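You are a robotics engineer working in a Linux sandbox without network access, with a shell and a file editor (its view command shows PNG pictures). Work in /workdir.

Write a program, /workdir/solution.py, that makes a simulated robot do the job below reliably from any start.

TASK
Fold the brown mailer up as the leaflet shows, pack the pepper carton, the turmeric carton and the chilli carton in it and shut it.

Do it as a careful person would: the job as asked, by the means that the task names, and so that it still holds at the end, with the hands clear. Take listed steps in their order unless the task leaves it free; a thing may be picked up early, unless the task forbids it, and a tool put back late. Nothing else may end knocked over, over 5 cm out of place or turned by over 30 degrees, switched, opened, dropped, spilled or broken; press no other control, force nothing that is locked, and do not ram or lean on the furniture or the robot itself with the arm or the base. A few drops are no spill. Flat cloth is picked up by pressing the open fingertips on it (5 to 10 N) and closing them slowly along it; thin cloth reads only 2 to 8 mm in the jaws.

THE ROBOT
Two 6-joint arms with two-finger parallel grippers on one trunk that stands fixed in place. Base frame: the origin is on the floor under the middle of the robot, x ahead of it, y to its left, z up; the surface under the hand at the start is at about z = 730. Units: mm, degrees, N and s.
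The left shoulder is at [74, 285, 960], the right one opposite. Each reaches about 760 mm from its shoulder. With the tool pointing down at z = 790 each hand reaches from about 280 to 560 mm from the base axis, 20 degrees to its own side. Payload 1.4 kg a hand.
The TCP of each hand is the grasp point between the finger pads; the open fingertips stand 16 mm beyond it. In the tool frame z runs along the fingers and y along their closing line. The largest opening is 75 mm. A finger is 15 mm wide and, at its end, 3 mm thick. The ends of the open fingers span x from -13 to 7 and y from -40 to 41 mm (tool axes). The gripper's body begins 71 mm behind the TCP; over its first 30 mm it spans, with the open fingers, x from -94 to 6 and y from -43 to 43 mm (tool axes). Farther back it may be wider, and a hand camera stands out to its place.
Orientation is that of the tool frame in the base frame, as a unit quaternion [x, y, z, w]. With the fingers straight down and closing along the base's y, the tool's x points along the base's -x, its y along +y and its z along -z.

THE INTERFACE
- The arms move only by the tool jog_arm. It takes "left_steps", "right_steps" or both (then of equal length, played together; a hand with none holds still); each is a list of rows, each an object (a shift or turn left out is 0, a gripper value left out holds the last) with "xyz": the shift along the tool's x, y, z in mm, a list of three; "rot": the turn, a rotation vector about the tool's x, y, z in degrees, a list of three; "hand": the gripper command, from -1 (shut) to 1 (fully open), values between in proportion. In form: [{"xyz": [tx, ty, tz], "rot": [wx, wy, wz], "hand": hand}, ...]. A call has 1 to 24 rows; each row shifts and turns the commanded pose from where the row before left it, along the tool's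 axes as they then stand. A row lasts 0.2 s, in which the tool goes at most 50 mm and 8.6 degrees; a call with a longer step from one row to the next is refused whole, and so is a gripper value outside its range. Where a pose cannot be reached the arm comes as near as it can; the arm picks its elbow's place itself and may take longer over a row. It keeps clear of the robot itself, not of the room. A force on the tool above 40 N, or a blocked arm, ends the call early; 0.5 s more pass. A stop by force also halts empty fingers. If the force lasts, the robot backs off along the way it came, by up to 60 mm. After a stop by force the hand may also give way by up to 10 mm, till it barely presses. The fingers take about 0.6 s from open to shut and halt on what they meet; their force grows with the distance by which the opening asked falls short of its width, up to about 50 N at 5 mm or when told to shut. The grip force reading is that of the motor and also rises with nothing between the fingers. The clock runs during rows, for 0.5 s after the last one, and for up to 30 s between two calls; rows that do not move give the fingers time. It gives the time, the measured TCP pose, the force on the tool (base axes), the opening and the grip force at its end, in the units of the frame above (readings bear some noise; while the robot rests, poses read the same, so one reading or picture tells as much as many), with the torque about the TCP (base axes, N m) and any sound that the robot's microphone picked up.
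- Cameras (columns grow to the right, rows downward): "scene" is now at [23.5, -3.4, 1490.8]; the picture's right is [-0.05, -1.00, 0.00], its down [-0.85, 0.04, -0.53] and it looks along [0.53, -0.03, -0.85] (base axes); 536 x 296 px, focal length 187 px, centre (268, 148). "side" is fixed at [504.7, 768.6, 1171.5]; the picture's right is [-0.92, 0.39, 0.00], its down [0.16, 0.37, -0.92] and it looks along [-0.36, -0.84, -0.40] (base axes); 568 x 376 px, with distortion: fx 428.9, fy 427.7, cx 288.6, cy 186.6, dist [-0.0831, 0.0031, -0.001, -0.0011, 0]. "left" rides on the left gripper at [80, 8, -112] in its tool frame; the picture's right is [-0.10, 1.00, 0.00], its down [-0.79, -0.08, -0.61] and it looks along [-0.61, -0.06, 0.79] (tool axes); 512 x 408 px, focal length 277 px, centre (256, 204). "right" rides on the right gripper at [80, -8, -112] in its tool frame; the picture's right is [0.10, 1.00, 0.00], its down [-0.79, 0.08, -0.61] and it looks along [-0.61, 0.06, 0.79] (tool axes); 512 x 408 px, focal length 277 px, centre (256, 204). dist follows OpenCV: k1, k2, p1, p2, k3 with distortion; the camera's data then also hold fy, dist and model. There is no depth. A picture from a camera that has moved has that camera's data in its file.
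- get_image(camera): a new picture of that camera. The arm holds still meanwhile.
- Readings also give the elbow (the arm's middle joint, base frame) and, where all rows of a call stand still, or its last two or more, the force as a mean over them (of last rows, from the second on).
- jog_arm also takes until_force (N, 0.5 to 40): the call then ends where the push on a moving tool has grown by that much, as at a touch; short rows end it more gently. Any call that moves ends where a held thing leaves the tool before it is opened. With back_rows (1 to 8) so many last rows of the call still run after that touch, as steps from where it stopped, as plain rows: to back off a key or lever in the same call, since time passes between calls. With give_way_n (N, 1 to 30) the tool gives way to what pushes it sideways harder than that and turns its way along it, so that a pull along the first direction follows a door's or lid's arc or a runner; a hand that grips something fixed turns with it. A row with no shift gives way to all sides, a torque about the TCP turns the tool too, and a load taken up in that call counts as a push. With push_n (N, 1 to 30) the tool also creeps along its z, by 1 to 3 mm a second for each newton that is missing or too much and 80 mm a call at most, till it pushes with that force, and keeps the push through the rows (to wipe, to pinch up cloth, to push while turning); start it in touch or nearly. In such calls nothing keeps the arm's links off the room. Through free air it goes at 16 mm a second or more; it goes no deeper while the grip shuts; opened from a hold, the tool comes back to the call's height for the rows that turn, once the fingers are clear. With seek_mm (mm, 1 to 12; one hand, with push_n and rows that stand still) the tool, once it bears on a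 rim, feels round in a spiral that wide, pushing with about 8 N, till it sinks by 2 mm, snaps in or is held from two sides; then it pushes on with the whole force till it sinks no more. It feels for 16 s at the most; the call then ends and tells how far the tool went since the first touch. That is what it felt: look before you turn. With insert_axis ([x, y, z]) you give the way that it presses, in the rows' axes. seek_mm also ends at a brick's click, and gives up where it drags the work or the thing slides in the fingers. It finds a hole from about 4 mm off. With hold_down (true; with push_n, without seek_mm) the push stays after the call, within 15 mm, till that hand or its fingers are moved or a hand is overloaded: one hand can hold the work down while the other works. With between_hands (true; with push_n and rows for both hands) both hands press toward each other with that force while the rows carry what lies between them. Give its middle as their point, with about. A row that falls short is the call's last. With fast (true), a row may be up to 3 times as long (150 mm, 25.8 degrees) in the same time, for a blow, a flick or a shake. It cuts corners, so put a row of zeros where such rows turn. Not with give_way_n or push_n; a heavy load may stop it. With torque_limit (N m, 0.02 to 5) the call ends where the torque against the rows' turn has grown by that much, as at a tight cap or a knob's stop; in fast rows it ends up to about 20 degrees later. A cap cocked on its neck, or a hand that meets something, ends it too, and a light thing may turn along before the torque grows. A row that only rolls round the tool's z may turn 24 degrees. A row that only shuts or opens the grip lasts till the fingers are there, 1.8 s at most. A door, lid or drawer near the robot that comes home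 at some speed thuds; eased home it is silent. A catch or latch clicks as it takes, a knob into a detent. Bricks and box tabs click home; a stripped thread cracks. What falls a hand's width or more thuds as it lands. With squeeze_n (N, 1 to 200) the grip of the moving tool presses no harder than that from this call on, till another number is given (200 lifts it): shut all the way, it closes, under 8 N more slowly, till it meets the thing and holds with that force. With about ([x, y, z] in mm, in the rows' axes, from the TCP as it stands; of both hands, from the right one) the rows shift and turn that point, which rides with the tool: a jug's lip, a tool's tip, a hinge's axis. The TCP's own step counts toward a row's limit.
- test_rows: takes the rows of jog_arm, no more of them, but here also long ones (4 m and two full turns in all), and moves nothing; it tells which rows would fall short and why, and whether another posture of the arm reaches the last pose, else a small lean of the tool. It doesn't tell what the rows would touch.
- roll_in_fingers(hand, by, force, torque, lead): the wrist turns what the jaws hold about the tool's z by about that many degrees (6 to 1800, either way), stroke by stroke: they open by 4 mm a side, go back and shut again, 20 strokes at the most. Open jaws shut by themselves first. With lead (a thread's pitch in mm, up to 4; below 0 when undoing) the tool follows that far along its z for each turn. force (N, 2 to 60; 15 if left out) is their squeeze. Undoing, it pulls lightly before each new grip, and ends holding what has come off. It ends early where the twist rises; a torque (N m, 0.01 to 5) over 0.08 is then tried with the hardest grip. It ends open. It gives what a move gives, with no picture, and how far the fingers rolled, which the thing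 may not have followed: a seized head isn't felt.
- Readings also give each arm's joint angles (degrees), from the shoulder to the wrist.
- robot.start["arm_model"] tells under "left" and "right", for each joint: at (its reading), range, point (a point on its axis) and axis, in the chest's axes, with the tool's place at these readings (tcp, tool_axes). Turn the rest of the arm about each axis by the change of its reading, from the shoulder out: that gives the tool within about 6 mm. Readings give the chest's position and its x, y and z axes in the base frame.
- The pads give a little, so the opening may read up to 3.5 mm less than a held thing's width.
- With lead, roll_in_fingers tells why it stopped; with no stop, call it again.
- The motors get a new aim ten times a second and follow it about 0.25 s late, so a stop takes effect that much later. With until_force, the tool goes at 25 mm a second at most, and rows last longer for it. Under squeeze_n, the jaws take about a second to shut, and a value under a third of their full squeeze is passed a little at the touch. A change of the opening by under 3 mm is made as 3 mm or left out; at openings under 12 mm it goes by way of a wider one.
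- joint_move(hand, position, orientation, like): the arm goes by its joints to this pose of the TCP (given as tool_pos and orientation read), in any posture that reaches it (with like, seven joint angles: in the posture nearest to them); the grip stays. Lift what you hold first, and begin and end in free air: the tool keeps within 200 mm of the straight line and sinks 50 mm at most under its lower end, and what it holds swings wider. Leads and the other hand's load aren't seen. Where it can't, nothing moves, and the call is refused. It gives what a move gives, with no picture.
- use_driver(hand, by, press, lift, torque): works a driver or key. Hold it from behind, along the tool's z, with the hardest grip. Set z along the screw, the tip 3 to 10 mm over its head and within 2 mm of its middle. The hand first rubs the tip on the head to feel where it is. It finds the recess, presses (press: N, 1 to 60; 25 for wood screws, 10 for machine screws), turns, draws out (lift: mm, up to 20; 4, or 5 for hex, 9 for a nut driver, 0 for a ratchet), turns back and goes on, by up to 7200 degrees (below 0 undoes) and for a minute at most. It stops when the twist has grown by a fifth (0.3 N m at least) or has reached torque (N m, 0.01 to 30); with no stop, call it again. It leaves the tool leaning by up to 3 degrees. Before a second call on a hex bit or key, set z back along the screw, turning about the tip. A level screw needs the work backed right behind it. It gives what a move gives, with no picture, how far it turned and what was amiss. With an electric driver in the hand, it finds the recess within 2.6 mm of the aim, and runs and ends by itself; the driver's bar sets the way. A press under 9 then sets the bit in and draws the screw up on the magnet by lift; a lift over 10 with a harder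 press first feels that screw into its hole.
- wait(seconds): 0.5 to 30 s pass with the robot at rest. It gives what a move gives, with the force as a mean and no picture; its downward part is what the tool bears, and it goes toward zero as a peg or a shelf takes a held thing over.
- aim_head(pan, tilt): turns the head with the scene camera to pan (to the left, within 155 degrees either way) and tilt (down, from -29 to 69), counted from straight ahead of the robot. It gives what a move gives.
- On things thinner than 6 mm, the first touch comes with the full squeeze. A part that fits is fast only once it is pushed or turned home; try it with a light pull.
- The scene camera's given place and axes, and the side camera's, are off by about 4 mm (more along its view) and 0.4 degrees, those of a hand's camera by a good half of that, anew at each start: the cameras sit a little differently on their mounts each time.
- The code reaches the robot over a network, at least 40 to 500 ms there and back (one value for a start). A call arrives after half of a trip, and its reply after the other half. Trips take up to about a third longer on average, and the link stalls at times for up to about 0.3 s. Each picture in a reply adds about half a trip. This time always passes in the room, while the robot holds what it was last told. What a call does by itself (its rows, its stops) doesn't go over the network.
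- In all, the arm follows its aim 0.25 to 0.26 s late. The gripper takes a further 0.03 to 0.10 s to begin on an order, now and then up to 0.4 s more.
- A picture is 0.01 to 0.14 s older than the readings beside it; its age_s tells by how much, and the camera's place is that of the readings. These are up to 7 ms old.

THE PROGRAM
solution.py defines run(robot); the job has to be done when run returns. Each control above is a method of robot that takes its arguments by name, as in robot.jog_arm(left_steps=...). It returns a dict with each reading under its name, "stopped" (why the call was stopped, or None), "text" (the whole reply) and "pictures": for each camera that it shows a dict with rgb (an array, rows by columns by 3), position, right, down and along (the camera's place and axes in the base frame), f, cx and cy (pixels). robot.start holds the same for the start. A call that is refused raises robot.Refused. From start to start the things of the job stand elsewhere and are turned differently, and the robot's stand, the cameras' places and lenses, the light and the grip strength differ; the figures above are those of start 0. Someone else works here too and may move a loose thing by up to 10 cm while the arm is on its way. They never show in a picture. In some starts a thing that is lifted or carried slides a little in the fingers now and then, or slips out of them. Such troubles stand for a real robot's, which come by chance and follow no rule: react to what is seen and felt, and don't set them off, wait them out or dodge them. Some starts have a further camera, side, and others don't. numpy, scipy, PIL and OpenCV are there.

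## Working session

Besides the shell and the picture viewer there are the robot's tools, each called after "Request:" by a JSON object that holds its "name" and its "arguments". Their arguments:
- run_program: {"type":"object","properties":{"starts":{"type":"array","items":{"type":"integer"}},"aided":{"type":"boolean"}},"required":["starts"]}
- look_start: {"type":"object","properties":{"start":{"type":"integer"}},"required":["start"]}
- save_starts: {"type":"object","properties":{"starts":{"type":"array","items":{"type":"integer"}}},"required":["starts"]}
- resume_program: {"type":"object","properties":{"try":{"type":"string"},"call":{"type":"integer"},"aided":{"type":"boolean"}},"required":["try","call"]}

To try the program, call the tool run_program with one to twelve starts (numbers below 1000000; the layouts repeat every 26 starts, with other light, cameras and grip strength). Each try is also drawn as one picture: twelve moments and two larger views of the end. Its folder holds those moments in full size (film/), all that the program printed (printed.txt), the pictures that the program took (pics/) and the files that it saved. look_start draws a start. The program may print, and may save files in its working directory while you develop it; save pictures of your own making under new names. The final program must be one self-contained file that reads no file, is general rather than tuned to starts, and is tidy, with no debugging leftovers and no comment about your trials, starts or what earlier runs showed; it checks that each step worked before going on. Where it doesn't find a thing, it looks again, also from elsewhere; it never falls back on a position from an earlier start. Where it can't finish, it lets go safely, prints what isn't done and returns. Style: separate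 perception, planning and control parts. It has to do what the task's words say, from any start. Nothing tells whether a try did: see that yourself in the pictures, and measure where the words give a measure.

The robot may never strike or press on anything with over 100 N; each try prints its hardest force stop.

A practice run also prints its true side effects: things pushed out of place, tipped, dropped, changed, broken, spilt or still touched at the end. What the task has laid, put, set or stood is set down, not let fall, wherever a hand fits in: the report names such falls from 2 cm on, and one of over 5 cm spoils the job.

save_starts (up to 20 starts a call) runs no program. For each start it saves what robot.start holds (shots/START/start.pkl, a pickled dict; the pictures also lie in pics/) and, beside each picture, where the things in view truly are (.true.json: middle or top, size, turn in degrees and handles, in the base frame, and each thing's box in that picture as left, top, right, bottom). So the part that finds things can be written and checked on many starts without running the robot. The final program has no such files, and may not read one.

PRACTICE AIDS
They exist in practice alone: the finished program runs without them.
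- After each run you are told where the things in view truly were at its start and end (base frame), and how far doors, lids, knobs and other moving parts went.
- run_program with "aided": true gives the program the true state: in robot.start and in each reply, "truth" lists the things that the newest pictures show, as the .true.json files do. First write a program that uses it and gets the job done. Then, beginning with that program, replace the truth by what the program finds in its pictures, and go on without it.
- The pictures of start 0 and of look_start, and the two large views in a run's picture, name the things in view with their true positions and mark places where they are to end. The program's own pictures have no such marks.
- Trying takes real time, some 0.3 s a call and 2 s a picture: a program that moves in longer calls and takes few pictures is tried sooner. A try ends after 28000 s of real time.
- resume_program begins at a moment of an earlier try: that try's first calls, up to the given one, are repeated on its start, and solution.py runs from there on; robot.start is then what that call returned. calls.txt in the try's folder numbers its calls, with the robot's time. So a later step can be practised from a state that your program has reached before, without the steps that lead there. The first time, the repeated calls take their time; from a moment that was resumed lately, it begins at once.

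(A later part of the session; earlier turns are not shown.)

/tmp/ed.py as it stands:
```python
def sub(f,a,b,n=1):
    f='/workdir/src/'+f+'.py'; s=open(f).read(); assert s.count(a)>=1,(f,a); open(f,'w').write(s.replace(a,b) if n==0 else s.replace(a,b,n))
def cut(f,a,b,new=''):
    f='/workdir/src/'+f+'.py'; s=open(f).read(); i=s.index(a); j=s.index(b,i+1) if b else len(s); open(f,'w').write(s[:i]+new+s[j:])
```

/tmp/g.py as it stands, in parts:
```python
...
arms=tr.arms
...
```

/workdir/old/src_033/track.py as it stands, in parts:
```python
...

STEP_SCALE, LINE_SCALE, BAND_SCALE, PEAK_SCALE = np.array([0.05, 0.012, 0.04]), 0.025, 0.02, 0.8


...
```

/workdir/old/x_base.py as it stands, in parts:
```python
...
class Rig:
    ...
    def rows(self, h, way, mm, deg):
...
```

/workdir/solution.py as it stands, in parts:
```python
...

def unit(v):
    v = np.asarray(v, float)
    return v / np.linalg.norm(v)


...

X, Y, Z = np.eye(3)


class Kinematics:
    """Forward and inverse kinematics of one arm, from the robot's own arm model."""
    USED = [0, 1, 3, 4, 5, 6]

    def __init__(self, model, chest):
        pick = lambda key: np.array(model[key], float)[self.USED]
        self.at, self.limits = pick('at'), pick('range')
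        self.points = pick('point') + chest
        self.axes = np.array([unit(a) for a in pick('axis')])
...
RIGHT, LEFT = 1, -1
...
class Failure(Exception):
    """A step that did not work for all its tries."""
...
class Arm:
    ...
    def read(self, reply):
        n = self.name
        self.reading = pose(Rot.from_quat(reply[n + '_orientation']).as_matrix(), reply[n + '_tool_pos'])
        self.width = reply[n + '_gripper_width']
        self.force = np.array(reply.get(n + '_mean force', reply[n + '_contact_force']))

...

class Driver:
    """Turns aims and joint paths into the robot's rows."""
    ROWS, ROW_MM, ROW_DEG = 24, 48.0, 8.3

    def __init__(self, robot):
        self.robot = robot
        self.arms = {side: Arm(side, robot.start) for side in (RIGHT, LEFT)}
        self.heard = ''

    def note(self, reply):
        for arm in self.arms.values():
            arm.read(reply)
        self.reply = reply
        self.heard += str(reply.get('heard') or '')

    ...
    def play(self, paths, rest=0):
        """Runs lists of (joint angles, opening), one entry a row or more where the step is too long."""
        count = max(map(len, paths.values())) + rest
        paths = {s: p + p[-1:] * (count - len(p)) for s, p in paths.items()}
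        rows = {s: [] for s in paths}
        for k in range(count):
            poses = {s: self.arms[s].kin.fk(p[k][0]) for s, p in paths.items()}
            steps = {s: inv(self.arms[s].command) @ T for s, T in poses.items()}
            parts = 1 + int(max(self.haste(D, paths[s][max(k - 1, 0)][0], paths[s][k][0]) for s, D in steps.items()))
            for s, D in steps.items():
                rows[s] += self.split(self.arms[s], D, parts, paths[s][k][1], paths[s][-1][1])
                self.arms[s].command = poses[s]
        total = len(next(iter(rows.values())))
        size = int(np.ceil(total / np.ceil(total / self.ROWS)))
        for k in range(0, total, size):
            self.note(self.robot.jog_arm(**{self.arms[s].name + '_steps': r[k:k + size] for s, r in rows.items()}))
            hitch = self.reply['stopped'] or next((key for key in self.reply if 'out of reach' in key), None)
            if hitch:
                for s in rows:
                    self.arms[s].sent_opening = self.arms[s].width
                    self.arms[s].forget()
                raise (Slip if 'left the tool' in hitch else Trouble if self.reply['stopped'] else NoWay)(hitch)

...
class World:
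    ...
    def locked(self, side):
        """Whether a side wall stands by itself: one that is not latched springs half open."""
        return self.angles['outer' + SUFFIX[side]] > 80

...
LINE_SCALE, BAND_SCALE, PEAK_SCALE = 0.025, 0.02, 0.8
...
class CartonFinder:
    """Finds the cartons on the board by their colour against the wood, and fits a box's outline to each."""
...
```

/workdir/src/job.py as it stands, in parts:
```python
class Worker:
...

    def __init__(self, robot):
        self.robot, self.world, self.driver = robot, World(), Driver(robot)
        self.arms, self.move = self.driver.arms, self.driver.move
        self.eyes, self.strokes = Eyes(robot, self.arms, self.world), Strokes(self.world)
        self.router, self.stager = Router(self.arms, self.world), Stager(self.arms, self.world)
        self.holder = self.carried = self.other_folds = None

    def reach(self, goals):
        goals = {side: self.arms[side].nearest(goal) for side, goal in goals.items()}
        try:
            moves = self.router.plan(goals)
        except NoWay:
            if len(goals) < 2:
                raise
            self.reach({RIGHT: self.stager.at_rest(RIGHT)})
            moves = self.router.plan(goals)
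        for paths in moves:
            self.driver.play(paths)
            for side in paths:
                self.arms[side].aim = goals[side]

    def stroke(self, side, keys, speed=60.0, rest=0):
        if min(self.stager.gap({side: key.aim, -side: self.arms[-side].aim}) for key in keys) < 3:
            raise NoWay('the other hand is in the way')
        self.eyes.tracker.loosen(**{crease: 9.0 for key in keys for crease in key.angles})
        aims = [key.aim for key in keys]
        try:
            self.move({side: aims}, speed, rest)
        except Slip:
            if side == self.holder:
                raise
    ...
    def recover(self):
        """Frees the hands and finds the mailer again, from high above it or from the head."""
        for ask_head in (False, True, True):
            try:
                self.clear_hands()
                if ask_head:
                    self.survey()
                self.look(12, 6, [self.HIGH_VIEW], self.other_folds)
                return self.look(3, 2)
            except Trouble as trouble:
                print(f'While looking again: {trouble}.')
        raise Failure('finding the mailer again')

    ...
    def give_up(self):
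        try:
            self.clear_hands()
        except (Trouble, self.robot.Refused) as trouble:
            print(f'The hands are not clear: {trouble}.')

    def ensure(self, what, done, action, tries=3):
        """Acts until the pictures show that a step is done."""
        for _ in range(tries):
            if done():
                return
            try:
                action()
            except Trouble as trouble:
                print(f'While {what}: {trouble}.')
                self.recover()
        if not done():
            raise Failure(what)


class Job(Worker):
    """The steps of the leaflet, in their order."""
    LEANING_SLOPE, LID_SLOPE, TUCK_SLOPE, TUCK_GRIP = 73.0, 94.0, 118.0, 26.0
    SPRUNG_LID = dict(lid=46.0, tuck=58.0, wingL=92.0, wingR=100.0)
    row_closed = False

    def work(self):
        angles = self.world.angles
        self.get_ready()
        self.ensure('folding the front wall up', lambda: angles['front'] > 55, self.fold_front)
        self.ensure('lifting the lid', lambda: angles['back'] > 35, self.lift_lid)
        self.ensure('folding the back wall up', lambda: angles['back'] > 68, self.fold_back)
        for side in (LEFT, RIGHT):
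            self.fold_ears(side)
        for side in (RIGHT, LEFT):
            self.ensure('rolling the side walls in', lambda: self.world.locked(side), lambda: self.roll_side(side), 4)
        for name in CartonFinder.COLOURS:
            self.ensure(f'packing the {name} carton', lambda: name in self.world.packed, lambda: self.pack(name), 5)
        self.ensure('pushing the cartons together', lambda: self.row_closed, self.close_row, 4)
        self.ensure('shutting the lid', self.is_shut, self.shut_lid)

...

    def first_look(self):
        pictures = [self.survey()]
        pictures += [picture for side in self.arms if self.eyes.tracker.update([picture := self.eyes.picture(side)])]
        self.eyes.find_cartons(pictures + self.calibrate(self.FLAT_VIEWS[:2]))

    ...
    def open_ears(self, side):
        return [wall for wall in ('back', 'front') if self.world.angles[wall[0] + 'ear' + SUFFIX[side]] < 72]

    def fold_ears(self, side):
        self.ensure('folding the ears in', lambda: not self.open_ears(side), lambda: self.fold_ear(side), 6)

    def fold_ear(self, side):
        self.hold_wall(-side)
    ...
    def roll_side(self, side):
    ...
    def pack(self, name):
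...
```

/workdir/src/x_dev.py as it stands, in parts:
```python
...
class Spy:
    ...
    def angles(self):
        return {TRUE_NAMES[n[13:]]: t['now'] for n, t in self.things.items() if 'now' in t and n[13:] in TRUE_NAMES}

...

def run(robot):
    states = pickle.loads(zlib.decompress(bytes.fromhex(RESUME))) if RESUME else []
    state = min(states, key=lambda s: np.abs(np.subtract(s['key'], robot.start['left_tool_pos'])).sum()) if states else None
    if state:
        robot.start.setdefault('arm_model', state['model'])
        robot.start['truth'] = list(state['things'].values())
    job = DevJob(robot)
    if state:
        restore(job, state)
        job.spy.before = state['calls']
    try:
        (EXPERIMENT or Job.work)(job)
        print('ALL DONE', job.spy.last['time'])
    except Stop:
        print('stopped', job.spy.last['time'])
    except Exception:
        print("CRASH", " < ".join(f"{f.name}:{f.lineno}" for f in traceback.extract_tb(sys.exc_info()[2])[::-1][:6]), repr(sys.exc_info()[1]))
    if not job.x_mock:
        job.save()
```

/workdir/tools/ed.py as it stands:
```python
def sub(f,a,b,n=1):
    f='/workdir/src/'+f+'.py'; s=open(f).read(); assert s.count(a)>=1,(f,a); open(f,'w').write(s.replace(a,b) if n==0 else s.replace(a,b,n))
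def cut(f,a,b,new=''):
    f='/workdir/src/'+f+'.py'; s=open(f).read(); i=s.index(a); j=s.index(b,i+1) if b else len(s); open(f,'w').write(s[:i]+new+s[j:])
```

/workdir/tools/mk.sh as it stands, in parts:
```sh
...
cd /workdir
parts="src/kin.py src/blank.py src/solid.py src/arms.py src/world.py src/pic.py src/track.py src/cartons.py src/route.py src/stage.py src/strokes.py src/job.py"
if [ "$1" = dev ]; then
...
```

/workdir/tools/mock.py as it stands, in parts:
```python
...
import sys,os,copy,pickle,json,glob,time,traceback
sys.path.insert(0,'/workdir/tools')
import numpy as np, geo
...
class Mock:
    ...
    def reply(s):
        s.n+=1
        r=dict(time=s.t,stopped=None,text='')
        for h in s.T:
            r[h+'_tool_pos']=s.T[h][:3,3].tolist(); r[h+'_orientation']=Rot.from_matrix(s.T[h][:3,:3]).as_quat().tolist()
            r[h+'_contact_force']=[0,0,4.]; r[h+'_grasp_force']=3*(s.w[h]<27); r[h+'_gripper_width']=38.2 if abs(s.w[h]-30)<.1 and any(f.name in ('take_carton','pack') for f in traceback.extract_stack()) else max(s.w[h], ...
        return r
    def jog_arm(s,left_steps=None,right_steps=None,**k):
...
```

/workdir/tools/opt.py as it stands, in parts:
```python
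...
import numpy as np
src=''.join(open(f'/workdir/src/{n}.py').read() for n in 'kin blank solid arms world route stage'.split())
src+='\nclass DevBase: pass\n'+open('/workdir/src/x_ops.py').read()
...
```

```bash
cd /workdir; cat src/pic.py src/cartons.py
```

```text
STEP_SCALE = np.array([0.05, 0.012, 0.04])


def blur(image, sigma):
    return cv2.GaussianBlur(image.astype(np.float32), (0, 0), sigma)


class Picture:
    """A picture, the pose of its camera, and which of its pixels the robot's own parts leave free."""

    def __init__(self, shot, arm=None):
        U, _, Vt = np.linalg.svd(np.column_stack([shot['right'], shot['down'], shot['along']]))
        self.camera, self.arm = pose(U @ Vt, shot['position']), arm
        if arm:
            self.joints, self.opening = arm.joints(), arm.width
            self.follow_arm(np.zeros(6))
        self.f, self.centre = shot['f'], np.array([shot['cx'], shot['cy']]) - 0.5
        self.logs = np.log(blur(shot['rgb'], 0.7) + 8)
        self.tones = self.logs @ np.float32([[1 / 3, 1 / 3, 1 / 3], [1, -1.45, 0.45], [1, 0, -1]]).T
        self.free = np.ones(self.logs.shape[:2], np.float32)

    def follow_arm(self, wobble):
        """Places a hand's camera by the arm's present calibration."""
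        self.tool = self.arm.pose_at(self.joints) @ nudge(np.zeros(3), wobble)
        self.camera = self.tool @ self.arm.eye

    def project(self, points):
        """Pixels and depths of points."""
        local = apply(inv(self.camera), points)
        depth = np.maximum(local[..., 2], 1.0)
        return local[..., :2] / depth[..., None] * self.f + self.centre, depth

    def on_plane(self, pixels, z):
        rays = (pixels - self.centre) / self.f @ self.camera[:3, :2].T + self.camera[:3, 2]
        return self.camera[:3, 3] + rays * (z - self.camera[2, 3]) / np.minimum(rays[..., 2:], -1e-3)

    @staticmethod
    def sample(image, pixels):
        grid = pixels.reshape(len(pixels), -1, 2).astype(np.float32)
        return cv2.remap(image, grid, None, cv2.INTER_LINEAR).reshape(pixels.shape[:-1] + image.shape[2:])

    def edge_maps(self):
        """For twelve directions, how surely an edge across that direction passes near each pixel."""
        slopes = np.array([cv2.Sobel(blur(self.tones, 0.8), -1, *order) / 3 / STEP_SCALE for order in ((1, 0), (0, 1))])
        free, maps = cv2.erode(self.free, np.ones((7, 7)), borderValue=0), []
        for angle in np.arange(12) * np.pi / 12:
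            c, s = np.cos(angle), np.sin(angle)
            across, along = (np.linalg.norm(a * slopes[0] + b * slopes[1], axis=2) for a, b in ((c, s), (-s, c)))
            edge = blur(cv2.dilate(np.tanh(np.maximum(across - 2 * along - 0.3, 0)) * free, np.ones((3, 3))), 1.5)
            maps.append((edge - blur(edge, 12)) * free)
        return np.dstack(maps)

    def hide(self, solids):
        """Marks the pixels that these solids cover."""
        points, radii = solids.beads()
        pixels, depth = self.project(points)
        for k in range(len(solids.radii)):
            own = (solids.owner == k) & (depth > radii + 20)
            if own.any():
                ring = np.array([(np.cos(a), np.sin(a)) for a in np.arange(8) * np.pi / 4])
                rim = pixels[own, None] + ((radii[own] + 2) * self.f / depth[own] + 2)[:, None, None] * ring
                cv2.fillConvexPoly(self.free, cv2.convexHull(np.clip(rim, -3e3, 3e3).reshape(-1, 2).astype(np.int32)), 0.0)


class TopView:
    """A picture laid out on the board's plane, where flat things are found by their pattern."""
    STEP = 3.0
    AREA = np.array([[-100.0, -750.0], [1200.0, 750.0]])

    def __init__(self, picture, z):
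        self.picture, self.z = picture, z
        x, y = np.meshgrid(*[np.arange(lo, hi, self.STEP) for lo, hi in self.AREA.T])
        self.points = np.dstack([x, y, np.full_like(x, z)])
        pixels, _ = picture.project(self.points)
        self.tones = picture.sample(picture.tones, pixels)
        self.free = picture.sample(picture.free, pixels) > 0.99

    def match(self, images, patterns, yaws):
        """The pose at which patterns (drawn about their middle, a pixel a step) fit their images best, and its score."""
        size = len(patterns[0])
        x, y, w, h = cv2.boundingRect((images[0] != 0).astype(np.uint8))
        images = [np.pad(image[y:y + h, x:x + w].astype(np.float32), size // 2) for image in images]
        best = (-np.inf, None)
        for yaw in yaws:
            turn = cv2.getRotationMatrix2D((size // 2, size // 2), -yaw, 1)
            scores = sum(cv2.matchTemplate(image, cv2.warpAffine(pattern, turn, (size, size)), cv2.TM_CCORR)
                         for image, pattern in zip(images, patterns))
            _, score, _, (column, row) = cv2.minMaxLoc(scores)
            if score > best[0]:
                best = (score, level(*self.points[y + row, x + column, :2], yaw, self.z))
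        return best[::-1]

    def grid(self, reach):
        ticks = np.arange(-int(reach / self.STEP), int(reach / self.STEP) + 1) * self.STEP
        return np.dstack(np.meshgrid(ticks, ticks))

    def find_board(self):
        """The board is lighter and warmer than what lies round it."""
        depth = (BOARD / 2 - np.abs(self.grid(np.hypot(*BOARD) / 2 + 20))).min(2)
        rim = np.float32(np.sign(depth) * (np.abs(depth) < 14))
        light = blur(self.tones[..., 0] + self.tones[..., 2], 0.7)
        shade = blur(light * self.free, 8) / (blur(self.free, 8) + 1e-3)
        image = np.clip(light - shade, -0.2, 0.2) / 0.2 * self.free
        board, _ = self.match([image], [rim / np.abs(rim).sum()], np.arange(-180, 0, 3.0))
        return self.match([image], [rim / np.abs(rim).sum()], heading(board) + np.arange(-2, 2.1, 0.5))

    def find_blank(self, world):
        """The flat blank has dark creases and is a little redder than the wood."""
        wood = self.free & (world.board_margin(self.points) > 8)
        wood &= np.abs(self.tones[..., 1] - np.median(self.tones[wood, 1])) < 0.1
        wood = cv2.erode(wood.astype(np.uint8), np.ones((5, 5)))
        detail = lambda image, sigma: image - blur(image * wood, sigma) / (blur(wood, sigma) + 1e-3)
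        images = [np.clip(detail(self.tones[..., 1], 8), -0.02, 0.02) / 0.02 * wood,
                  np.clip(-detail(self.tones[..., 0], 2), -0.03, 0.03) / 0.03 * wood]
        labels = panel_at(self.grid(260))
        card = np.float32(labels >= 0)
        creases = np.float32(cv2.morphologyEx(np.uint8(labels + 1), cv2.MORPH_GRADIENT, np.ones((3, 3))) > 0) * cv2.erode(card, np.ones((3, 3)))
        patterns = [card - blur(card, 8), creases - blur(creases, 2)]
        patterns = [p / np.abs(p).sum() for p in patterns]
        blank, _ = self.match(images, patterns, np.arange(0, 360, 4.0))
        return self.match(images, patterns, heading(blank) + np.arange(-3, 3.1))


class CartonFinder:
    """Finds the cartons on the board by their colour against the wood, and fits a box's outline to each."""
    COLOURS = {'pepper': (-0.35, -0.06), 'turmeric': (-0.02, 0.57), 'chilli': (0.65, 0.01)}
    MIDDLE = BOARD_Z + CARTON[2] / 2

    def __init__(self, picture, world):
        self.picture, self.world = picture, world
        self.pixels = np.dstack(np.indices(picture.free.shape)[::-1]).astype(float)
        ground = picture.on_plane(self.pixels, BOARD_Z)
        way = np.linalg.norm(ground - picture.camera[:3, 3], axis=2)
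        margin = world.board_margin(ground)
        self.on_wood, self.over_wood = ((picture.free > 0.5) & (margin > least) for least in (3 + 0.008 * way, -35))
        self.pixel_area = (way / picture.f) ** 2
        chroma = -np.diff(picture.logs, axis=2)
        self.chroma = chroma - (np.median(chroma[self.on_wood], axis=0) if self.on_wood.any() else 0)

    def blob(self, name):
        """The outline of the largest patch of a carton's colour or None, and the pixels that tell.

        Those just beyond the board's edge don't, where the table has that colour too."""
        colour = np.array(self.COLOURS[name])
        along, across = (self.chroma @ axis / (colour @ colour) for axis in (colour, [-colour[1], colour[0]]))
        rim = self.over_wood & ~self.on_wood
        known = self.on_wood if (along[rim] > 0.3).sum() > 0.25 * rim.sum() else self.over_wood
        mask = np.uint8(known & (along > 0.55) & (np.abs(across) < 0.45 * along))
        size = 1 + 2 * int(5 / np.sqrt(np.median(self.pixel_area[mask > 0]))) if mask.any() else 1
        count, labels = cv2.connectedComponents(cv2.dilate(mask, np.ones((size, size))))
        areas = np.bincount(labels.ravel(), (mask * self.pixel_area).ravel(), count)
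        return cv2.convexHull(np.int32(self.pixels[(labels == areas.argmax()) & (mask > 0)])) if areas.max() > 350 else None, known

    def outlines(self, x):
        """Those of a whole carton at (x, y, yaw) and of its top."""
        corners, _ = self.picture.project(apply(level(*x, self.MIDDLE), CARTON_CORNERS))
        return [cv2.convexHull(np.float32(some))[:, 0] for some in (corners, corners[1::2])]

    @staticmethod
    def cover(hull, pixels):
        """How much of each pixel an outline covers."""
        normals = (np.roll(hull, -1, 0) - hull) @ [[0, 1], [-1, 0]]
        normals /= np.linalg.norm(normals, axis=1, keepdims=True)
        return np.clip((pixels @ normals.T - (hull * normals).sum(1)).min(1) + 0.5, 0, 1)

    def find(self, name):
        """By how many millimetres a carton's pose may be off, and that pose; or None. Its sides may lose their colour in the shade."""
        picture, (hull, known) = self.picture, self.blob(name)
        if hull is None:
            return None
        patch = cv2.fillConvexPoly(np.zeros(known.shape, np.uint8), hull, 1) > 0
        centre = picture.on_plane(self.pixels[patch].mean(0), self.MIDDLE)
        points = picture.on_plane(self.pixels, self.MIDDLE + 6)
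        near = np.linalg.norm(points - centre, axis=2) < 75
        stride = max(1, int(np.sqrt(near.sum() / 5000)))
        near &= (self.pixels % stride == 0).all(2)
        frames = [self.world.mailer @ F for F in panel_frames(self.world.angles).values()]
        unseen = ~known[near] | covered(points[near], picture.camera[:3, 3], frames)
        pixels = self.pixels[near]
        weights = np.where(patch[near], 0.9, np.where(unseen, -0.03, -0.06)), np.where(patch[near], 0.15, np.where(unseen, -0.03, -1.0))
        score = lambda x: 100 * sum(self.cover(hull, pixels) @ w for hull, w in zip(self.outlines(x), weights)) / patch[near].sum()
        x, fit = max((climb(score, [*centre[:2], yaw], [6, 6, 12], 5) for yaw in (0, 60, 120)), key=lambda found: found[1])
        whole, top = self.outlines(x)
        of_whole, of_top = (patch.sum() / cv2.contourArea(hull) for hull in (whole, top))
        in_view = stride ** 2 * self.cover(whole, pixels) @ (patch[near] | ~unseen) / cv2.contourArea(whole)
        flaws = [40 * (0.92 - of_top), 40 * (of_whole - 1.08), 25 * (0.93 - in_view), 0.2 * (88 - fit), 15 - self.world.board_margin(x)]
        doubt = np.sqrt(self.pixel_area[patch].mean()) + np.maximum(flaws, 0).sum()
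        return (doubt, level(*x, self.MIDDLE)) if fit > 60 and of_whole > 0.2 else None


class Eyes:
    """Takes pictures and keeps the world up to date with them."""

    def __init__(self, robot, arms, world):
        self.robot, self.arms, self.world = robot, arms, world
        self.tracker = Tracker(arms, world)

    def picture(self, side=None):
        """A picture from a hand's camera or the head's, without the robot and what it carries."""
        arm = self.arms.get(side)
        name = arm.name if arm else 'scene'
        picture = Picture(self.robot.get_image(camera=name)['pictures'][name], arm)
        picture.hide(TRUNK)
        for other in self.arms.values():
            picture.hide(other.solids(other.joints(), other.width))
        return picture

    def find_blank(self, scene):
        """Looks all over the head's picture for the board and the flat blank."""
        view = TopView(scene, BOARD_Z)
        if self.world.board is None:
            self.world.board, _ = view.find_board()
        self.world.mailer = view.find_blank(self.world)[0] @ pose(p=Z)
        self.tracker.loosen(6, 2)
        return self.tracker.update([scene])

    def find_mailer(self, scene):
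        """Looks in the head's picture for the mailer as it was last folded."""
        self.world.mailer = level(*next(self.tracker.hunt([scene])), BOARD_Z + 1)
        return True

    def find_cartons(self, pictures, names=CartonFinder.COLOURS, doubt=np.inf):
        """Notes the cartons that these pictures show, and tells by how much each may be off."""
        finders, doubts = [CartonFinder(picture, self.world) for picture in pictures], {}
        for name in names:
            if found := [sight for finder in finders if (sight := finder.find(name)) and sight[0] < doubt]:
                doubts[name], place = min(found, key=lambda sight: sight[0])
                self.world.note_carton(name, place)
        return doubts
```

```bash
cd /workdir; cat src/track.py
```

```text
CREASES = [name for name in PANELS if name != 'base']
NUMBER = {name: k for k, name in enumerate(PANELS)}


def lineage(name):
    return [] if name == 'base' else lineage(PANELS[name][0]) + [name]


class Edges:
    """Short straight pieces of the mailer's cut edges and creases, and of the board's rim."""
    SAMPLES = 8
    BOARD = len(PANELS)

    def __init__(self):
        rows = []
        for k, (parent, _, _, outline) in enumerate(PANELS.values()):
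            for points in self.pieces(outline, 22):
                along = unit(points[-1] - points[0])
                beside = set(panel_at(points.mean(0) + np.outer([-1, 1], np.cross(along, Z))).tolist()) - {k}
                if beside <= {-1, NUMBER.get(parent)}:
                    rows.append((points, k, max(beside, default=-1)))
        corners = np.array([[1, 1, 0], [-1, 1, 0], [-1, -1, 0], [1, -1, 0]]) * [*BOARD / 2, 0]
        rows += [(points, self.BOARD, -1) for points in self.pieces(corners, 45)]
        self.points, self.panel, self.mate = map(np.array, zip(*rows))
        self.moved_by = np.array([[crease in lineage(name) for crease in CREASES] for name in [*PANELS, 'base']])[self.panel]

    def pieces(self, outline, longest):
        for a, b in zip(outline, np.roll(outline, -1, 0)):
            count = int(np.ceil(np.linalg.norm(b - a) / longest))
            if np.linalg.norm(b - a) > 8:
                t = (np.arange(count * self.SAMPLES) + 0.5) / (count * self.SAMPLES)
                yield from (a + (b - a) * t[:, None]).reshape(count, -1, 3)


EDGES = Edges()


def covered(points, eye, frames, exempt=lambda panel: False):
    """Which points lie behind a panel of the mailer."""
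    hidden = np.zeros(points.shape[:-1], bool)
    way = np.linalg.norm(points - eye, axis=-1)
    for k, T in enumerate(frames):
        p, e = (points - T[:3, 3]) @ T[:3, :3], (eye - T[:3, 3]) @ T[:3, :3]
        t = p[..., 2] / (p[..., 2] - e[2] + 1e-9)
        hidden |= (t * way > 1.5) & (t < 1) & (panel_at(p + t[..., None] * (e - p)) == k) & np.logical_not(exempt(k))
    return hidden


class Sighting:
    """The pieces of edge that a picture should show, and how strongly it shows an edge at each offset across them."""
    PAD = 9

    def __init__(self, picture, mailer, board, angles, reach, wanted=True):
        self.picture, eye = picture, picture.camera[:3, 3]
        self.frames = np.array([mailer @ F for F in panel_frames(angles).values()] + [board])
        self.reach, index = reach, np.flatnonzero(np.broadcast_to(wanted, len(EDGES.panel)))
        frames, flat = self.frames[EDGES.panel[index]], EDGES.points[index].copy()
        local_eye = np.einsum('nji,nj->ni', frames[:, :3, :3], eye - frames[:, :3, 3])
        on_board, crease = EDGES.panel[index] == EDGES.BOARD, EDGES.mate[index] >= 0
        side_seen = ((local_eye - flat[:, 0]) * np.cross(flat[:, -1] - flat[:, 0], Z)).sum(1) > 0
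        flat[..., 2] = np.select([crease, on_board & side_seen], [0.8 * np.sign(local_eye[:, 2]), -BOARD_THICKNESS])[:, None]
        points = flat @ frames[:, :3, :3].transpose(0, 2, 1) + frames[:, None, :3, 3]
        pixels, depth = picture.project(points)
        own = lambda k: ((EDGES.panel[index] == k) | (EDGES.mate[index] == k))[:, None]
        shown = (picture.sample(picture.free, pixels) > 0.99) & (depth > 30) & ~covered(points, eye, self.frames[:-1], own)
        run = pixels[:, -1] - pixels[:, 0]
        length = np.linalg.norm(run, axis=1)
        keep = (shown.sum(1) >= 5) & (length > 2.5) & (depth.min(1) > 30)
        self.index, self.points, self.on_board = index[keep], points[keep].mean(1), on_board[keep]
        if not keep.any():
            return
        self.pixels, shown, frames = pixels[keep].mean(1), shown[keep], frames[keep]
        self.normals = run[keep] @ [[0, 1], [-1, 0]] / length[keep, None]
        local = apply(inv(picture.camera), self.points)
        slant = (self.normals * local[:, :2]).sum(1) / local[:, 2]
        self.gradient = np.column_stack([self.normals, -slant]) * picture.f / local[:, 2:] @ picture.camera[:3, :3].T
        fold = np.array([0.0] + [angles[name] for name in CREASES] + [0.0])[EDGES.panel[self.index]]
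        self.band = crease[keep] & (np.abs(fold) < 25) & (local_eye[keep, 2] > 0)
        in_plane = np.linalg.norm(np.cross(self.gradient, frames[:, :3, 2]), axis=1)
        self.step = np.where(self.band, np.clip(in_plane, 0.6, 2.5), 1.0)
        self.weight = np.minimum(1, length[keep] * shown.mean(1) / 10) * np.where(self.on_board, 0.5, 1)
        offsets = np.arange(-reach - self.PAD, reach + self.PAD + 1)[:, None, None] * (self.step[:, None] * self.normals)
        grid = pixels[keep][:, None] + offsets.transpose(1, 0, 2)[:, :, None]
        free = picture.sample(picture.free, grid) * shown[:, None]
        profile = (picture.sample(picture.tones, grid) * free[..., None]).sum(2) / (free.sum(2)[..., None] + 1e-6)
        self.table = self.respond(profile, free.sum(2) > 3.5)

    def respond(self, profile, known):
        """Cut edges and folds show as a step or a thin dark line, flat creases as a dark band."""
        span = lambda data, a, b: sum(np.roll(data, -t, 1) for t in range(a, b + 1)) / (b - a + 1)
        light = profile[..., 0]
        step = (span(profile, 1, 2) - span(profile, -2, -1)) / STEP_SCALE
        line = (np.minimum(span(light, 2, 3), span(light, -3, -2)) - light) / LINE_SCALE
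        band = ((span(light, 4, 6) + span(light, -6, -4)) / 2 - span(light, -1, 1)
                - 0.3 * np.abs(span(light, 4, 6) - span(light, -6, -4))) / BAND_SCALE
        power = np.where(self.band[:, None], np.maximum(band, 0) ** 2, (step ** 2).sum(2) + np.maximum(line, 0) ** 2)
        strength = np.log1p(power) * (np.where(self.band[:, None], span(known * 1.0, -6, 6), span(known * 1.0, -3, 3)) > 0.99)
        return np.tanh(np.maximum(strength - span(strength, -5, 5), 0) / PEAK_SCALE)[:, self.PAD:-self.PAD]

    def peaks(self):
        """The offset (pixels) and strength of the likeliest edge across each piece."""
        ticks = np.arange(-self.reach, self.reach + 1)
        best = (self.table * np.exp(-0.5 * (ticks / self.reach) ** 2)).argmax(1)
        near = self.table ** 2 * (np.abs(ticks - ticks[best, None]) <= 2)
        return (near @ ticks) / (near.sum(1) + 1e-9) * self.step, self.table[np.arange(len(best)), best]

    def support(self):
        """How well each piece is borne out close to its expected place."""
        return self.table[:, self.reach - 1:self.reach + 2].max(1)


LINE_SCALE, BAND_SCALE, PEAK_SCALE = 0.025, 0.02, 0.8


def twists(T):
    """Columns of (turn, shift) for a degree about, and a millimetre along, each axis of a frame."""
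    turns = T[:3, :3] * np.pi / 180
    return np.block([[turns, np.zeros((3, 3))], [np.cross(T[:3, 3], turns.T).T, T[:3, :3]]])


def hinge_twist(T, point, axis):
    turn = T[:3, :3] @ axis * np.pi / 180
    return np.r_[turn, np.cross(apply(T, point), turn)]


def joined(sightings, part):
    """One array for the pieces of all pictures."""
    return np.concatenate([part(seen) for seen in sightings] or [[]])


class Tracker:
    """Keeps the mailer's pose, its fold angles and the arms' calibration in step with the pictures (a Kalman filter).

    The state ends with what holds for one look only: how the mailer rocks, and how each hand wobbles."""
    MAILER, BOARD, FOLDS = slice(0, 3), slice(3, 6), slice(6, 22)
    ARM, KEPT, ROCK = {RIGHT: slice(22, 46), LEFT: slice(46, 70)}, slice(0, 70), slice(70, 73)
    LEVEL, UPRIGHT = [3, 4, 2], [0, 1, 5]
    ARM_SPREAD = [0.7] * 3 + [7, 7, 3] + [1.2, 1.5, 1.5, 2.2, 2.2, 2.5] + [0.5, 1.2, 1.2, 1.2, 1.2, 0.7] + [0.3] * 3 + [1.5, 1.5, 2.5]
    ROCK_SPREAD, WOBBLE_SPREAD = [0.7, 0.7, 0.7], [0.25] * 3 + [0.8] * 3
    FINGERTIPS = np.array([[6.3, -39.5, 16.0], [6.3, 39.5, 16.0]])
    UNSURE, BORNE_OUT, WELL_BORNE_OUT = 3.0, 0.6, 0.76

    def __init__(self, arms, world):
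        self.arms, self.world = arms, world
        self.cov = np.diag(np.r_[[5, 5, 1.5], [6, 6, 0.7], [0.3] * 16, self.ARM_SPREAD * 2] ** 2)
        self.random = np.random.default_rng(0)
        self.pictures, self.fits = [], dict.fromkeys(arms, 0)

    def loosened(self, cov, shift, turn, folds):
        more = np.zeros(len(cov))
        more[self.MAILER] = np.square([shift, shift, turn])
        more[self.FOLDS] = np.maximum(np.square([folds.get(name, 0.0) for name in CREASES]) - np.diag(cov)[self.FOLDS], 0)
        return cov + np.diag(more)

    def loosen(self, shift=0.0, turn=0.0, **folds):
        """The mailer may have moved, and these creases turned, by about so much."""
        self.cov = self.loosened(self.cov, shift, turn, folds)

    def settle(self, **folds):
        """These creases are known to be at these angles."""
        self.world.angles.update(folds)
        rows = [self.FOLDS.start + CREASES.index(name) for name in folds]
        self.cov[rows] = self.cov[:, rows] = 0
        self.cov[rows, rows] = 1

    def doubts(self, cov):
        return dict(zip(CREASES, np.sqrt(np.diag(cov)[self.FOLDS])))

    def knows_arms(self, closely=False):
        """Whether both arms have been seen in a first few postures, or in many."""
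        return min(self.fits.values()) >= (8 if closely else 2)

    def wobble(self, picture):
        first = self.ROCK.stop + 6 * self.pictures.index(picture)
        return slice(first, first + 6)

    def gather(self):
        w, x = self.world, np.zeros(self.ROCK.stop + 6 * len(self.pictures))
        x[self.MAILER], x[self.BOARD] = ([*T[:2, 3], heading(T)] for T in (w.mailer, w.board))
        x[self.FOLDS] = [w.angles[name] for name in CREASES]
        for side, arm in self.arms.items():
            x[self.ARM[side]] = arm.errors
        return x

    def adopt(self, x):
        w = self.world
        w.mailer, w.board = level(*x[self.MAILER], BOARD_Z + 1), level(*x[self.BOARD], BOARD_Z)
        w.angles.update(zip(CREASES, x[self.FOLDS]))
        for side, arm in self.arms.items():
            arm.recalibrate(x[self.ARM[side]].copy())
        self.place_cameras(x)

    def place_cameras(self, x):
        for side, arm in self.arms.items():
            arm.set_errors(x[self.ARM[side]])
        for picture in self.pictures:
            if picture.arm:
                picture.follow_arm(x[self.wobble(picture)])

    def sight(self, x, reach, wanted=True):
        """The edges as they would lie in the pictures if the state were x."""
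        self.place_cameras(x)
        mailer = level(*x[self.MAILER], BOARD_Z + 1) @ nudge(np.zeros(3), np.insert(x[self.ROCK], [2, 2, 2], 0))
        model = mailer, level(*x[self.BOARD], BOARD_Z), dict(zip(CREASES, x[self.FOLDS]))
        return [seen for picture in self.pictures if len((seen := Sighting(picture, *model, reach, wanted)).index)]

    def slopes(self, seen):
        """By how many pixels each piece moves across itself for each part of the state."""
        lever, picture = np.column_stack([np.cross(seen.points, seen.gradient), seen.gradient]), seen.picture
        J, on_mailer = np.zeros((len(lever), self.ROCK.stop + 6 * len(self.pictures))), ~seen.on_board[:, None]
        mailer, board = (twists(pose(np.eye(3), T[:3, 3])) for T in seen.frames[[0, -1]])
        J[:, self.MAILER] = lever @ mailer[:, self.LEVEL] * on_mailer
        J[:, self.ROCK] = lever @ twists(seen.frames[0])[:, self.UPRIGHT] * on_mailer
        J[:, self.BOARD] = lever @ board[:, self.LEVEL] * ~on_mailer
        hinges = [hinge_twist(seen.frames[NUMBER[name]], *PANELS[name][1:3]) for name in CREASES]
        J[:, self.FOLDS] = lever @ np.transpose(hinges) * EDGES.moved_by[seen.index]
        if arm := picture.arm:
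            q = picture.joints
            links = arm.mount @ np.array(arm.kin.frames(q + arm.offsets(q)))
            joints = np.transpose([hinge_twist(*joint) for joint in zip(links, arm.kin.points, arm.kin.axes)])
            parts = [twists(pose(np.eye(3), arm.kin.base)), joints, joints * arm.swing(q), twists(picture.camera)]
            J[:, self.ARM[arm.side]] = -lever @ np.hstack(parts)
            J[:, self.wobble(picture)] = -lever @ twists(picture.tool)
        return J

    def search(self, x, cov, wanted):
        """The likeliest state over a wide range, found by drawing ever closer samples."""
        J = joined(self.sight(x, 2, wanted), lambda seen: self.slopes(seen) / seen.step[:, None])
        if len(J) < 8:
            return x
        spread = np.sqrt(np.percentile(((J @ cov) * J).sum(1), 80))
        reach = int(np.clip(3 * spread, 6, 70))
        sightings = self.sight(x, reach, wanted)
        table, weight = joined(sightings, lambda seen: seen.table), joined(sightings, lambda seen: seen.weight)
        values, vectors = np.linalg.eigh(cov)
        root = vectors * np.sqrt(np.maximum(values, 0))
        _, sizes, modes = np.linalg.svd(J @ root, full_matrices=False)
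        basis = root @ modes[sizes >= min(0.3 * np.sqrt(len(J)), sizes[0])].T
        moves, rows, ticks = np.float32(J @ basis), np.arange(len(J)), np.arange(-reach, reach + 1)

        def scores(z, width):
            soft = (table[:, :, None] * np.exp(-0.5 * ((ticks[:, None] - ticks) / width) ** 2, dtype=np.float32)).max(1)
            soft = np.pad((soft - soft.mean(1, keepdims=True) * (reach > 12)) * weight[:, None], ((0, 0), (1, 1)))
            cells = np.clip(np.float32(z) @ moves.T + reach + 1.5, 0, len(ticks) + 1).astype(np.int32)
            return soft[rows, cells].sum(1) - 0.25 * (z ** 2).sum(1)

        z, width = self.random.normal(size=(6000, basis.shape[1])) * 1.2, max(spread / 4, 1.5)
        whitening = 1 / np.sqrt((moves ** 2).mean(0))
        for _ in range(9):
            best = z[np.argsort(scores(z, width))[-40:]]
            z = np.repeat(best, 40, 0)
            z += self.random.normal(size=z.shape) * np.minimum(0.7 * width * whitening, 0.6) * (np.arange(len(z)) % 40 > 0)[:, None]
            width = max(0.72 * width, 1.2)
        return x + basis @ best[-1]

    def scan(self, x, crease, unsure):
        """The angle at which the panels on a crease are borne out best: it may have been missed, but hardly folded much further."""
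        k = self.FOLDS.start + CREASES.index(crease)
        others = [n for n, name in enumerate(CREASES) if name in unsure and crease in lineage(name)[:-1]]
        wanted = EDGES.moved_by[:, CREASES.index(crease)] & ~(EDGES.moved_by[:, others].any(1) & (EDGES.mate != NUMBER[crease]))
        wanted &= (EDGES.panel != NUMBER[crease]) | (EDGES.mate < 0)

        def score(angle):
            sightings = self.sight(np.r_[x[:k], angle, x[k + 1:]], 2, wanted)
            surprise = min(0.25 * ((angle - x[k]) / unsure[crease]) ** 2, 2.0)
            return joined(sightings, lambda seen: (seen.support() - 0.3) * seen.weight).sum() - surprise

        return max([x[k], *np.arange(-46, min(x[k] + 34, 136), 2.0)], key=score)

    def hunt(self, pictures):
        """Places (x, y, yaw) far around the last one at which the mailer's edges lie best on like edges of the pictures."""
        world, yaws = self.world, np.arange(-52, 53, 4.0)
        shifts = np.mgrid[-138:139:6, -138:139:6, :1].reshape(3, -1).T
        scores = np.zeros((len(yaws), len(shifts)))
        for picture in pictures:
            maps = picture.edge_maps()
            for row, yaw in zip(scores, yaws):
                seen = Sighting(picture, world.mailer @ pose(rot(Z, yaw)), world.board, world.angles, 1, EDGES.panel < EDGES.BOARD)
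                if len(seen.index):
                    pixels = np.clip(picture.project(seen.points + shifts[:, None])[0] + 0.5, 0, np.array(maps.shape[1::-1]) - 1).astype(int)
                    ways = np.rint(np.arctan2(*seen.normals.T[::-1]) / np.pi * maps.shape[2]).astype(int) % maps.shape[2]
                    row += maps[pixels[..., 1], pixels[..., 0], ways] @ seen.weight
        for _ in range(3):
            k, n = np.unravel_index(scores.argmax(), scores.shape)
            yield [*(world.mailer[:3, 3] + shifts[n])[:2], heading(world.mailer) + yaws[k]]
            scores[np.ix_(np.abs(yaws - yaws[k]) < 10, np.linalg.norm(shifts - shifts[n], axis=1) < 20)] = -np.inf

    def fingertips(self, picture):
        """Rows of (slopes, miss in pixels) that tie the camera's seat to the open fingertips in its picture."""
        rows, seat = [], slice(self.ARM[picture.arm.side].stop - 6, self.ARM[picture.arm.side].stop)
        for tip in apply(picture.tool, self.FINGERTIPS):
            pixel, _ = picture.project(tip)
            grid = pixel + np.dstack(np.meshgrid(np.arange(-12, 12, 0.25), np.arange(-12, 16, 0.25)))
            light = np.exp(picture.sample(picture.tones, grid)[..., 0])
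            dark, bright = np.percentile(light[-16:], 20), np.percentile(light[:12], 5)
            finger = light < (dark + bright) / 2
            top = finger.any(1).argmax()
            cap = grid[top:top + 8][finger[top:top + 8]]
            if bright > 2 * dark and finger[top:].any(1).all() and 12 < top < 84 and np.ptp(cap[:, 0]) < 9:
                miss = np.array([cap[:, 0].mean(), cap[0, 1]]) - pixel
                J = np.zeros((2, self.ROCK.stop + 6 * len(self.pictures)))
                moved = [picture.camera @ inv(nudge(np.zeros(3), change)) @ inv(picture.camera) for change in np.eye(6)]
                J[:, seat] = np.transpose([picture.project(apply(T, tip))[0] - pixel for T in moved])
                if miss @ np.linalg.solve(J[:, seat] @ self.cov[seat, seat] @ J[:, seat].T + np.eye(2), miss) < 14:
                    rows += zip(J, miss)
        return rows

    def refine(self, prior, x, cov, wanted=True):
        """The state and its covariance after pulling each piece to the edge next to it."""
        after = cov
        for reach in (4, 3, 3):
            sightings = self.sight(x, reach, wanted)
            if not sightings:
                break
            miss, strength = joined(sightings, lambda seen: np.transpose(seen.peaks())).T
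            noise = 1.0 + (0.8 * joined(sightings, lambda seen: np.linalg.norm(seen.gradient, axis=1))) ** 2
            weight = joined(sightings, lambda seen: seen.weight) * np.maximum(strength - 0.15, 0) / (noise + miss ** 2)
            J = joined(sightings, self.slopes)
            for picture in self.pictures:
                for row, off in self.fingertips(picture) if picture.arm and picture.opening > 73 else ():
                    J, miss, weight = np.vstack([J, row]), np.r_[miss, off], np.r_[weight, 0.5]
            after = np.linalg.solve(np.eye(len(x)) + cov @ (J.T * weight) @ J, cov)
            x = prior + after @ (J.T * weight) @ (miss + J @ (x - prior))
        return x, (after + after.T) / 2

    def fit(self, start, doubt):
        """The share of the mailer's edges that the pictures bear out, the state and its covariance, from a first guess."""
        cov = np.diag(np.r_[np.zeros(self.KEPT.stop), self.ROCK_SPREAD, self.WOBBLE_SPREAD * len(self.pictures)] ** 2)
        cov[self.KEPT, self.KEPT] = doubt
        unsure = {name: spread for name, spread in self.doubts(doubt).items() if spread > self.UNSURE}
        loose = EDGES.moved_by[:, [CREASES.index(name) for name in unsure]].sum(1)
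        sure = loose <= (np.isin(EDGES.panel, [NUMBER[name] for name in unsure]) & (EDGES.mate >= 0))
        prior, x = start.copy(), self.search(start, cov, sure)
        if unsure:
            x, _ = self.refine(prior, x, cov, sure)
        for crease in unsure:
            k = self.FOLDS.start + CREASES.index(crease)
            prior[k] = x[k] = self.scan(x, crease, unsure)
        x, cov = self.refine(prior, x, cov)
        self.sightings = self.sight(x, 2)
        weight = joined(self.sightings, lambda seen: seen.weight * ~seen.on_board)
        return joined(self.sightings, Sighting.support) @ weight / (weight.sum() + 3), x, cov[self.KEPT, self.KEPT]

    def update(self, pictures, far=False, or_else=None):
        """Fits the model to pictures, near the last pose or far around it, and keeps a fit that they bear out.

        Other fold angles may be given, which are tried too."""
        self.pictures = pictures
        before = self.gather()
        starts = [np.r_[place, before[self.MAILER.stop:]] for place in self.hunt(pictures)] if far else [before]
        if or_else:
            folds = list({**self.world.angles, **or_else}.values())
            starts += [np.r_[x[:self.FOLDS.start], folds, x[self.FOLDS.stop:]] for x in starts]
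        self.share, x, cov = max((self.fit(start, self.cov) for start in starts), key=lambda fit: fit[0])
        if 0.4 < self.share < self.WELL_BORNE_OUT and self.world.angles['front'] > 30:
            refolded = self.fit(x, self.loosened(cov, 1, 0.5, dict.fromkeys(self.world.loose_flaps(), 9)))
            if refolded[0] > self.share + 0.04:
                self.share, x, cov = refolded
        self.place_cameras(before)
        if self.share < self.BORNE_OUT:
            return False
        for side, arm in self.arms.items():
            self.fits[side] += any(picture.arm is arm for picture in pictures)
        self.cov = cov
        self.adopt(x)
        return True
```

```bash
cd /workdir; cp -r src old/src_061; python3 - <<'E'
import sys,re; sys.path.insert(0,'/workdir/tools')
from ed import *
def rd(n): return open(f'src/{n}.py').read()
def wr(n,s): open(f'src/{n}.py','w').write(s)
bar=lambda t: '# '+'-'*118+f'\n# {t}\n# '+'-'*118+'\n'
# Driver goes to the control part
a=rd('arms'); i=a.index('\n\nclass Driver:'); wr('drive', a[i:]); wr('arms', a[:i])
k=rd('kin')
k='''"""Folds a flat mailer blank into a box, packs three cartons in it and shuts its lid.

Perception fits a model of the creased card to the pictures, and learns from them where the soft arms truly are.
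Planning lays the fingers' ways out on that model. Control plays them, looks whether each step worked, and tries again if not.
Lengths are in mm, angles in degrees, forces in N. In the mailer's frame, u points right, v to the lid and z up.
"""
'''+k
k=k.replace("\n\n\ndef unit(v):","\n\n"+bar('Models: geometry, the blank, the arms and the world')+"\nX, Y, Z = np.eye(3)\n\n\ndef unit(v):",1)
k=k.replace("X, Y, Z = np.eye(3)\n\n\nclass Kinematics","class Kinematics",1)
wr('kin',k)
wr('pic','\n\n'+bar('Perception')+'\n'+rd('pic').lstrip('\n'))
wr('route','\n\n'+bar('Planning')+'\n'+rd('route').lstrip('\n'))
wr('drive','\n\n'+bar('Control')+'\n'+rd('drive').lstrip('\n'))
sub('track',"\n\nLINE_SCALE, BAND_SCALE, PEAK_SCALE = 0.025, 0.02, 0.8\n","")
sub('pic',"STEP_SCALE = np.array([0.05, 0.012, 0.04])\n","STEP_SCALE, LINE_SCALE, BAND_SCALE, PEAK_SCALE = np.array([0.05, 0.012, 0.04]), 0.025, 0.02, 0.8\n")
j=rd('job'); i=j.index('    row_closed = False'); e=j.index('    def first_look(self):')
j=j[:i]+'''
    def __init__(self, robot):
        super().__init__(robot)
        angles, self.row_closed = self.world.angles, False
        self.to_do = [
            Step('looking for the blank', self.eyes.tracker.knows_arms, self.first_look),
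            Step('folding the front wall up', lambda: angles['front'] > 55, self.fold_front),
            Step('lifting the lid', lambda: angles['back'] > 35, self.lift_lid),
            Step('folding the back wall up', lambda: angles['back'] > 68, self.fold_back),
            *(self.ears_step(side) for side in (LEFT, RIGHT)),
            *(self.wall_step(side) for side in (RIGHT, LEFT)),
            *(self.carton_step(name) for name in CartonFinder.COLOURS),
            Step('pushing the cartons together', lambda: self.row_closed, self.close_row, 4),
            Step('shutting the lid', self.is_shut, self.shut_lid)]

    def ears_step(self, side):
        return Step(f'folding the {self.arms[side].name} ears in', lambda: not self.open_ears(side), lambda: self.fold_ear(side), 6)

    def wall_step(self, side):
        return Step(f'rolling the {self.arms[side].name} wall in', lambda: self.world.locked(side), lambda: self.roll_side(side), 4)

    def carton_step(self, name):
        return Step(f'packing the {name} carton', lambda: name in self.world.packed, lambda: self.pack(name), 5)

    def work(self):
        while self.to_do:
            self.ensure(*self.to_do[0])
            del self.to_do[0]

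'''+j[e:]
wr('job',j)
sub('job','''    def fold_ears(self, side):
        self.ensure('folding the ears in', lambda: not self.open_ears(side), lambda: self.fold_ear(side), 6)

''','')
sub('job','            self.fold_ears(side)\n','            self.ensure(*self.ears_step(side))\n')
sub('job','class Job(Worker):',"Step = namedtuple('Step', 'what done action tries', defaults=[3])\n\n\nclass Job(Worker):")
sub('job',"raise Failure('finding the mailer again')","raise Failure('the mailer is not found again')")
sub('job',"raise Failure(what)","raise Failure(f'{what} did not work')")
wr('main','''

def run(robot):
    job = Job(robot)
    try:
        job.work()
    except Exception as failure:
        print(f'Stopped: {failure}.')
        print(f"Not done: {', '.join(step.what for step in job.to_do)}.")
        job.give_up()
''')
sub('drive',"""            self.note(self.robot.jog_arm(**{self.arms[s].name + '_steps': r[k:k + size] for s, r in rows.items()}))
            hitch = self.reply['stopped'] or next((key for key in self.reply if 'out of reach' in key), None)
""","""            reply = self.robot.jog_arm(**{self.arms[s].name + '_steps': r[k:k + size] for s, r in rows.items()})
            self.note(reply)
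            hitch = reply['stopped'] or next((key for key in reply if 'out of reach' in key), None)
""")
sub('drive',"Trouble if self.reply['stopped']","Trouble if reply['stopped']")
sub('drive',"        self.reply = reply\n","")
E
sed -i 's#src/strokes.py src/job.py#src/strokes.py src/drive.py src/job.py#' tools/mk.sh; grep -n "strokes\|arms" tools/lib.py tools/mock.py | head -20; grep -n "restore\|angles" src/x_dev.py | head; tools/mk.sh
python3 - <<'E'
import ast,re,collections
s=open('/workdir/solution.py').read(); t=ast.parse(s)
words=collections.Counter(re.findall(r'[A-Za-z_]\w*',s))
names=set()
for n in ast.walk(t):
    if isinstance(n,(ast.FunctionDef,ast.ClassDef)): names.add(n.name)
    if isinstance(n,ast.Name) and isinstance(n.ctx,ast.Store): names.add(n.id)
    if isinstance(n,ast.Attribute) and isinstance(n.ctx,ast.Store): names.add(n.attr)
    if isinstance(n,ast.alias): names.add(n.asname or n.name)
print('once:',[n for n in names if words[n]==1])
print(len(s.splitlines()), max(map(len,s.splitlines())), sum(len(l)>140 for l in s.splitlines()))
E
python3 -m pyflakes solution.py 2>&1 | head
```

```text
tools/lib.py:4:for _f in ('kin','blank','solid','arms','world','pic','track','cartons','route','stage','strokes','job'):
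tools/mock.py:34:            s.t+=.5; return type('P',(),{'arm':job.arms.get(side)})
tools/mock.py:56:                arm=job.arms[side]; arm.force=-arm.aim.force*[1,1,arm.aim.force[2]<-10]
tools/mock.py:66:        for a in s.job.arms.values():
tools/mock.py:72:        p,r=S['left'].beads(); d=S['right'].distances(p)-r; s.low('arms',d.min(),NAMES[d.min(1).argmin()]); s.S=S
tools/mock.py:83:        lim={'m':4,'plat':9,'floor':-1,'arms':18}
tools/mock.py:84:        bad=' '.join(f'{k}={v[0]:.0f}{v[1]}' for k,v in s.worst.items() if v[0]<lim[k if k=='arms' else k[1:]])
tools/mock.py:89:            hands={a.name:(a.pose_at(a.kin.ik(s.T[a.name])),s.w[a.name]) for a in s.job.arms.values()}
43:    def angles(self):
58:def restore(job, state):
92:                D, A, doubts = inv(self.spy.pose('brown mailer', 741)) @ self.world.mailer, self.spy.angles(), tracker.doubts(tracker.cov)
94:                s += ''.join(f' {n}{"" if n in fresh else "?"}={A[n]:.0f}:{self.world.angles[n] - A[n]:+.0f}' + (f'~{doubts[n]:.0f}' if doubts[n] > 3 else '')
95:                             for n in A if n in unsure or (n in fresh and abs(self.world.angles[n] - A[n]) > 4))
132:            ang = {n: a for n, a in self.spy.angles().items() if abs(a - self.shown.get(n, 0)) > 1.6}
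178:        restore(job, state)
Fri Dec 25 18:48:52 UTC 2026
once: ['__call__']
2416 154 14
python3.13: No module named pyflakes
```

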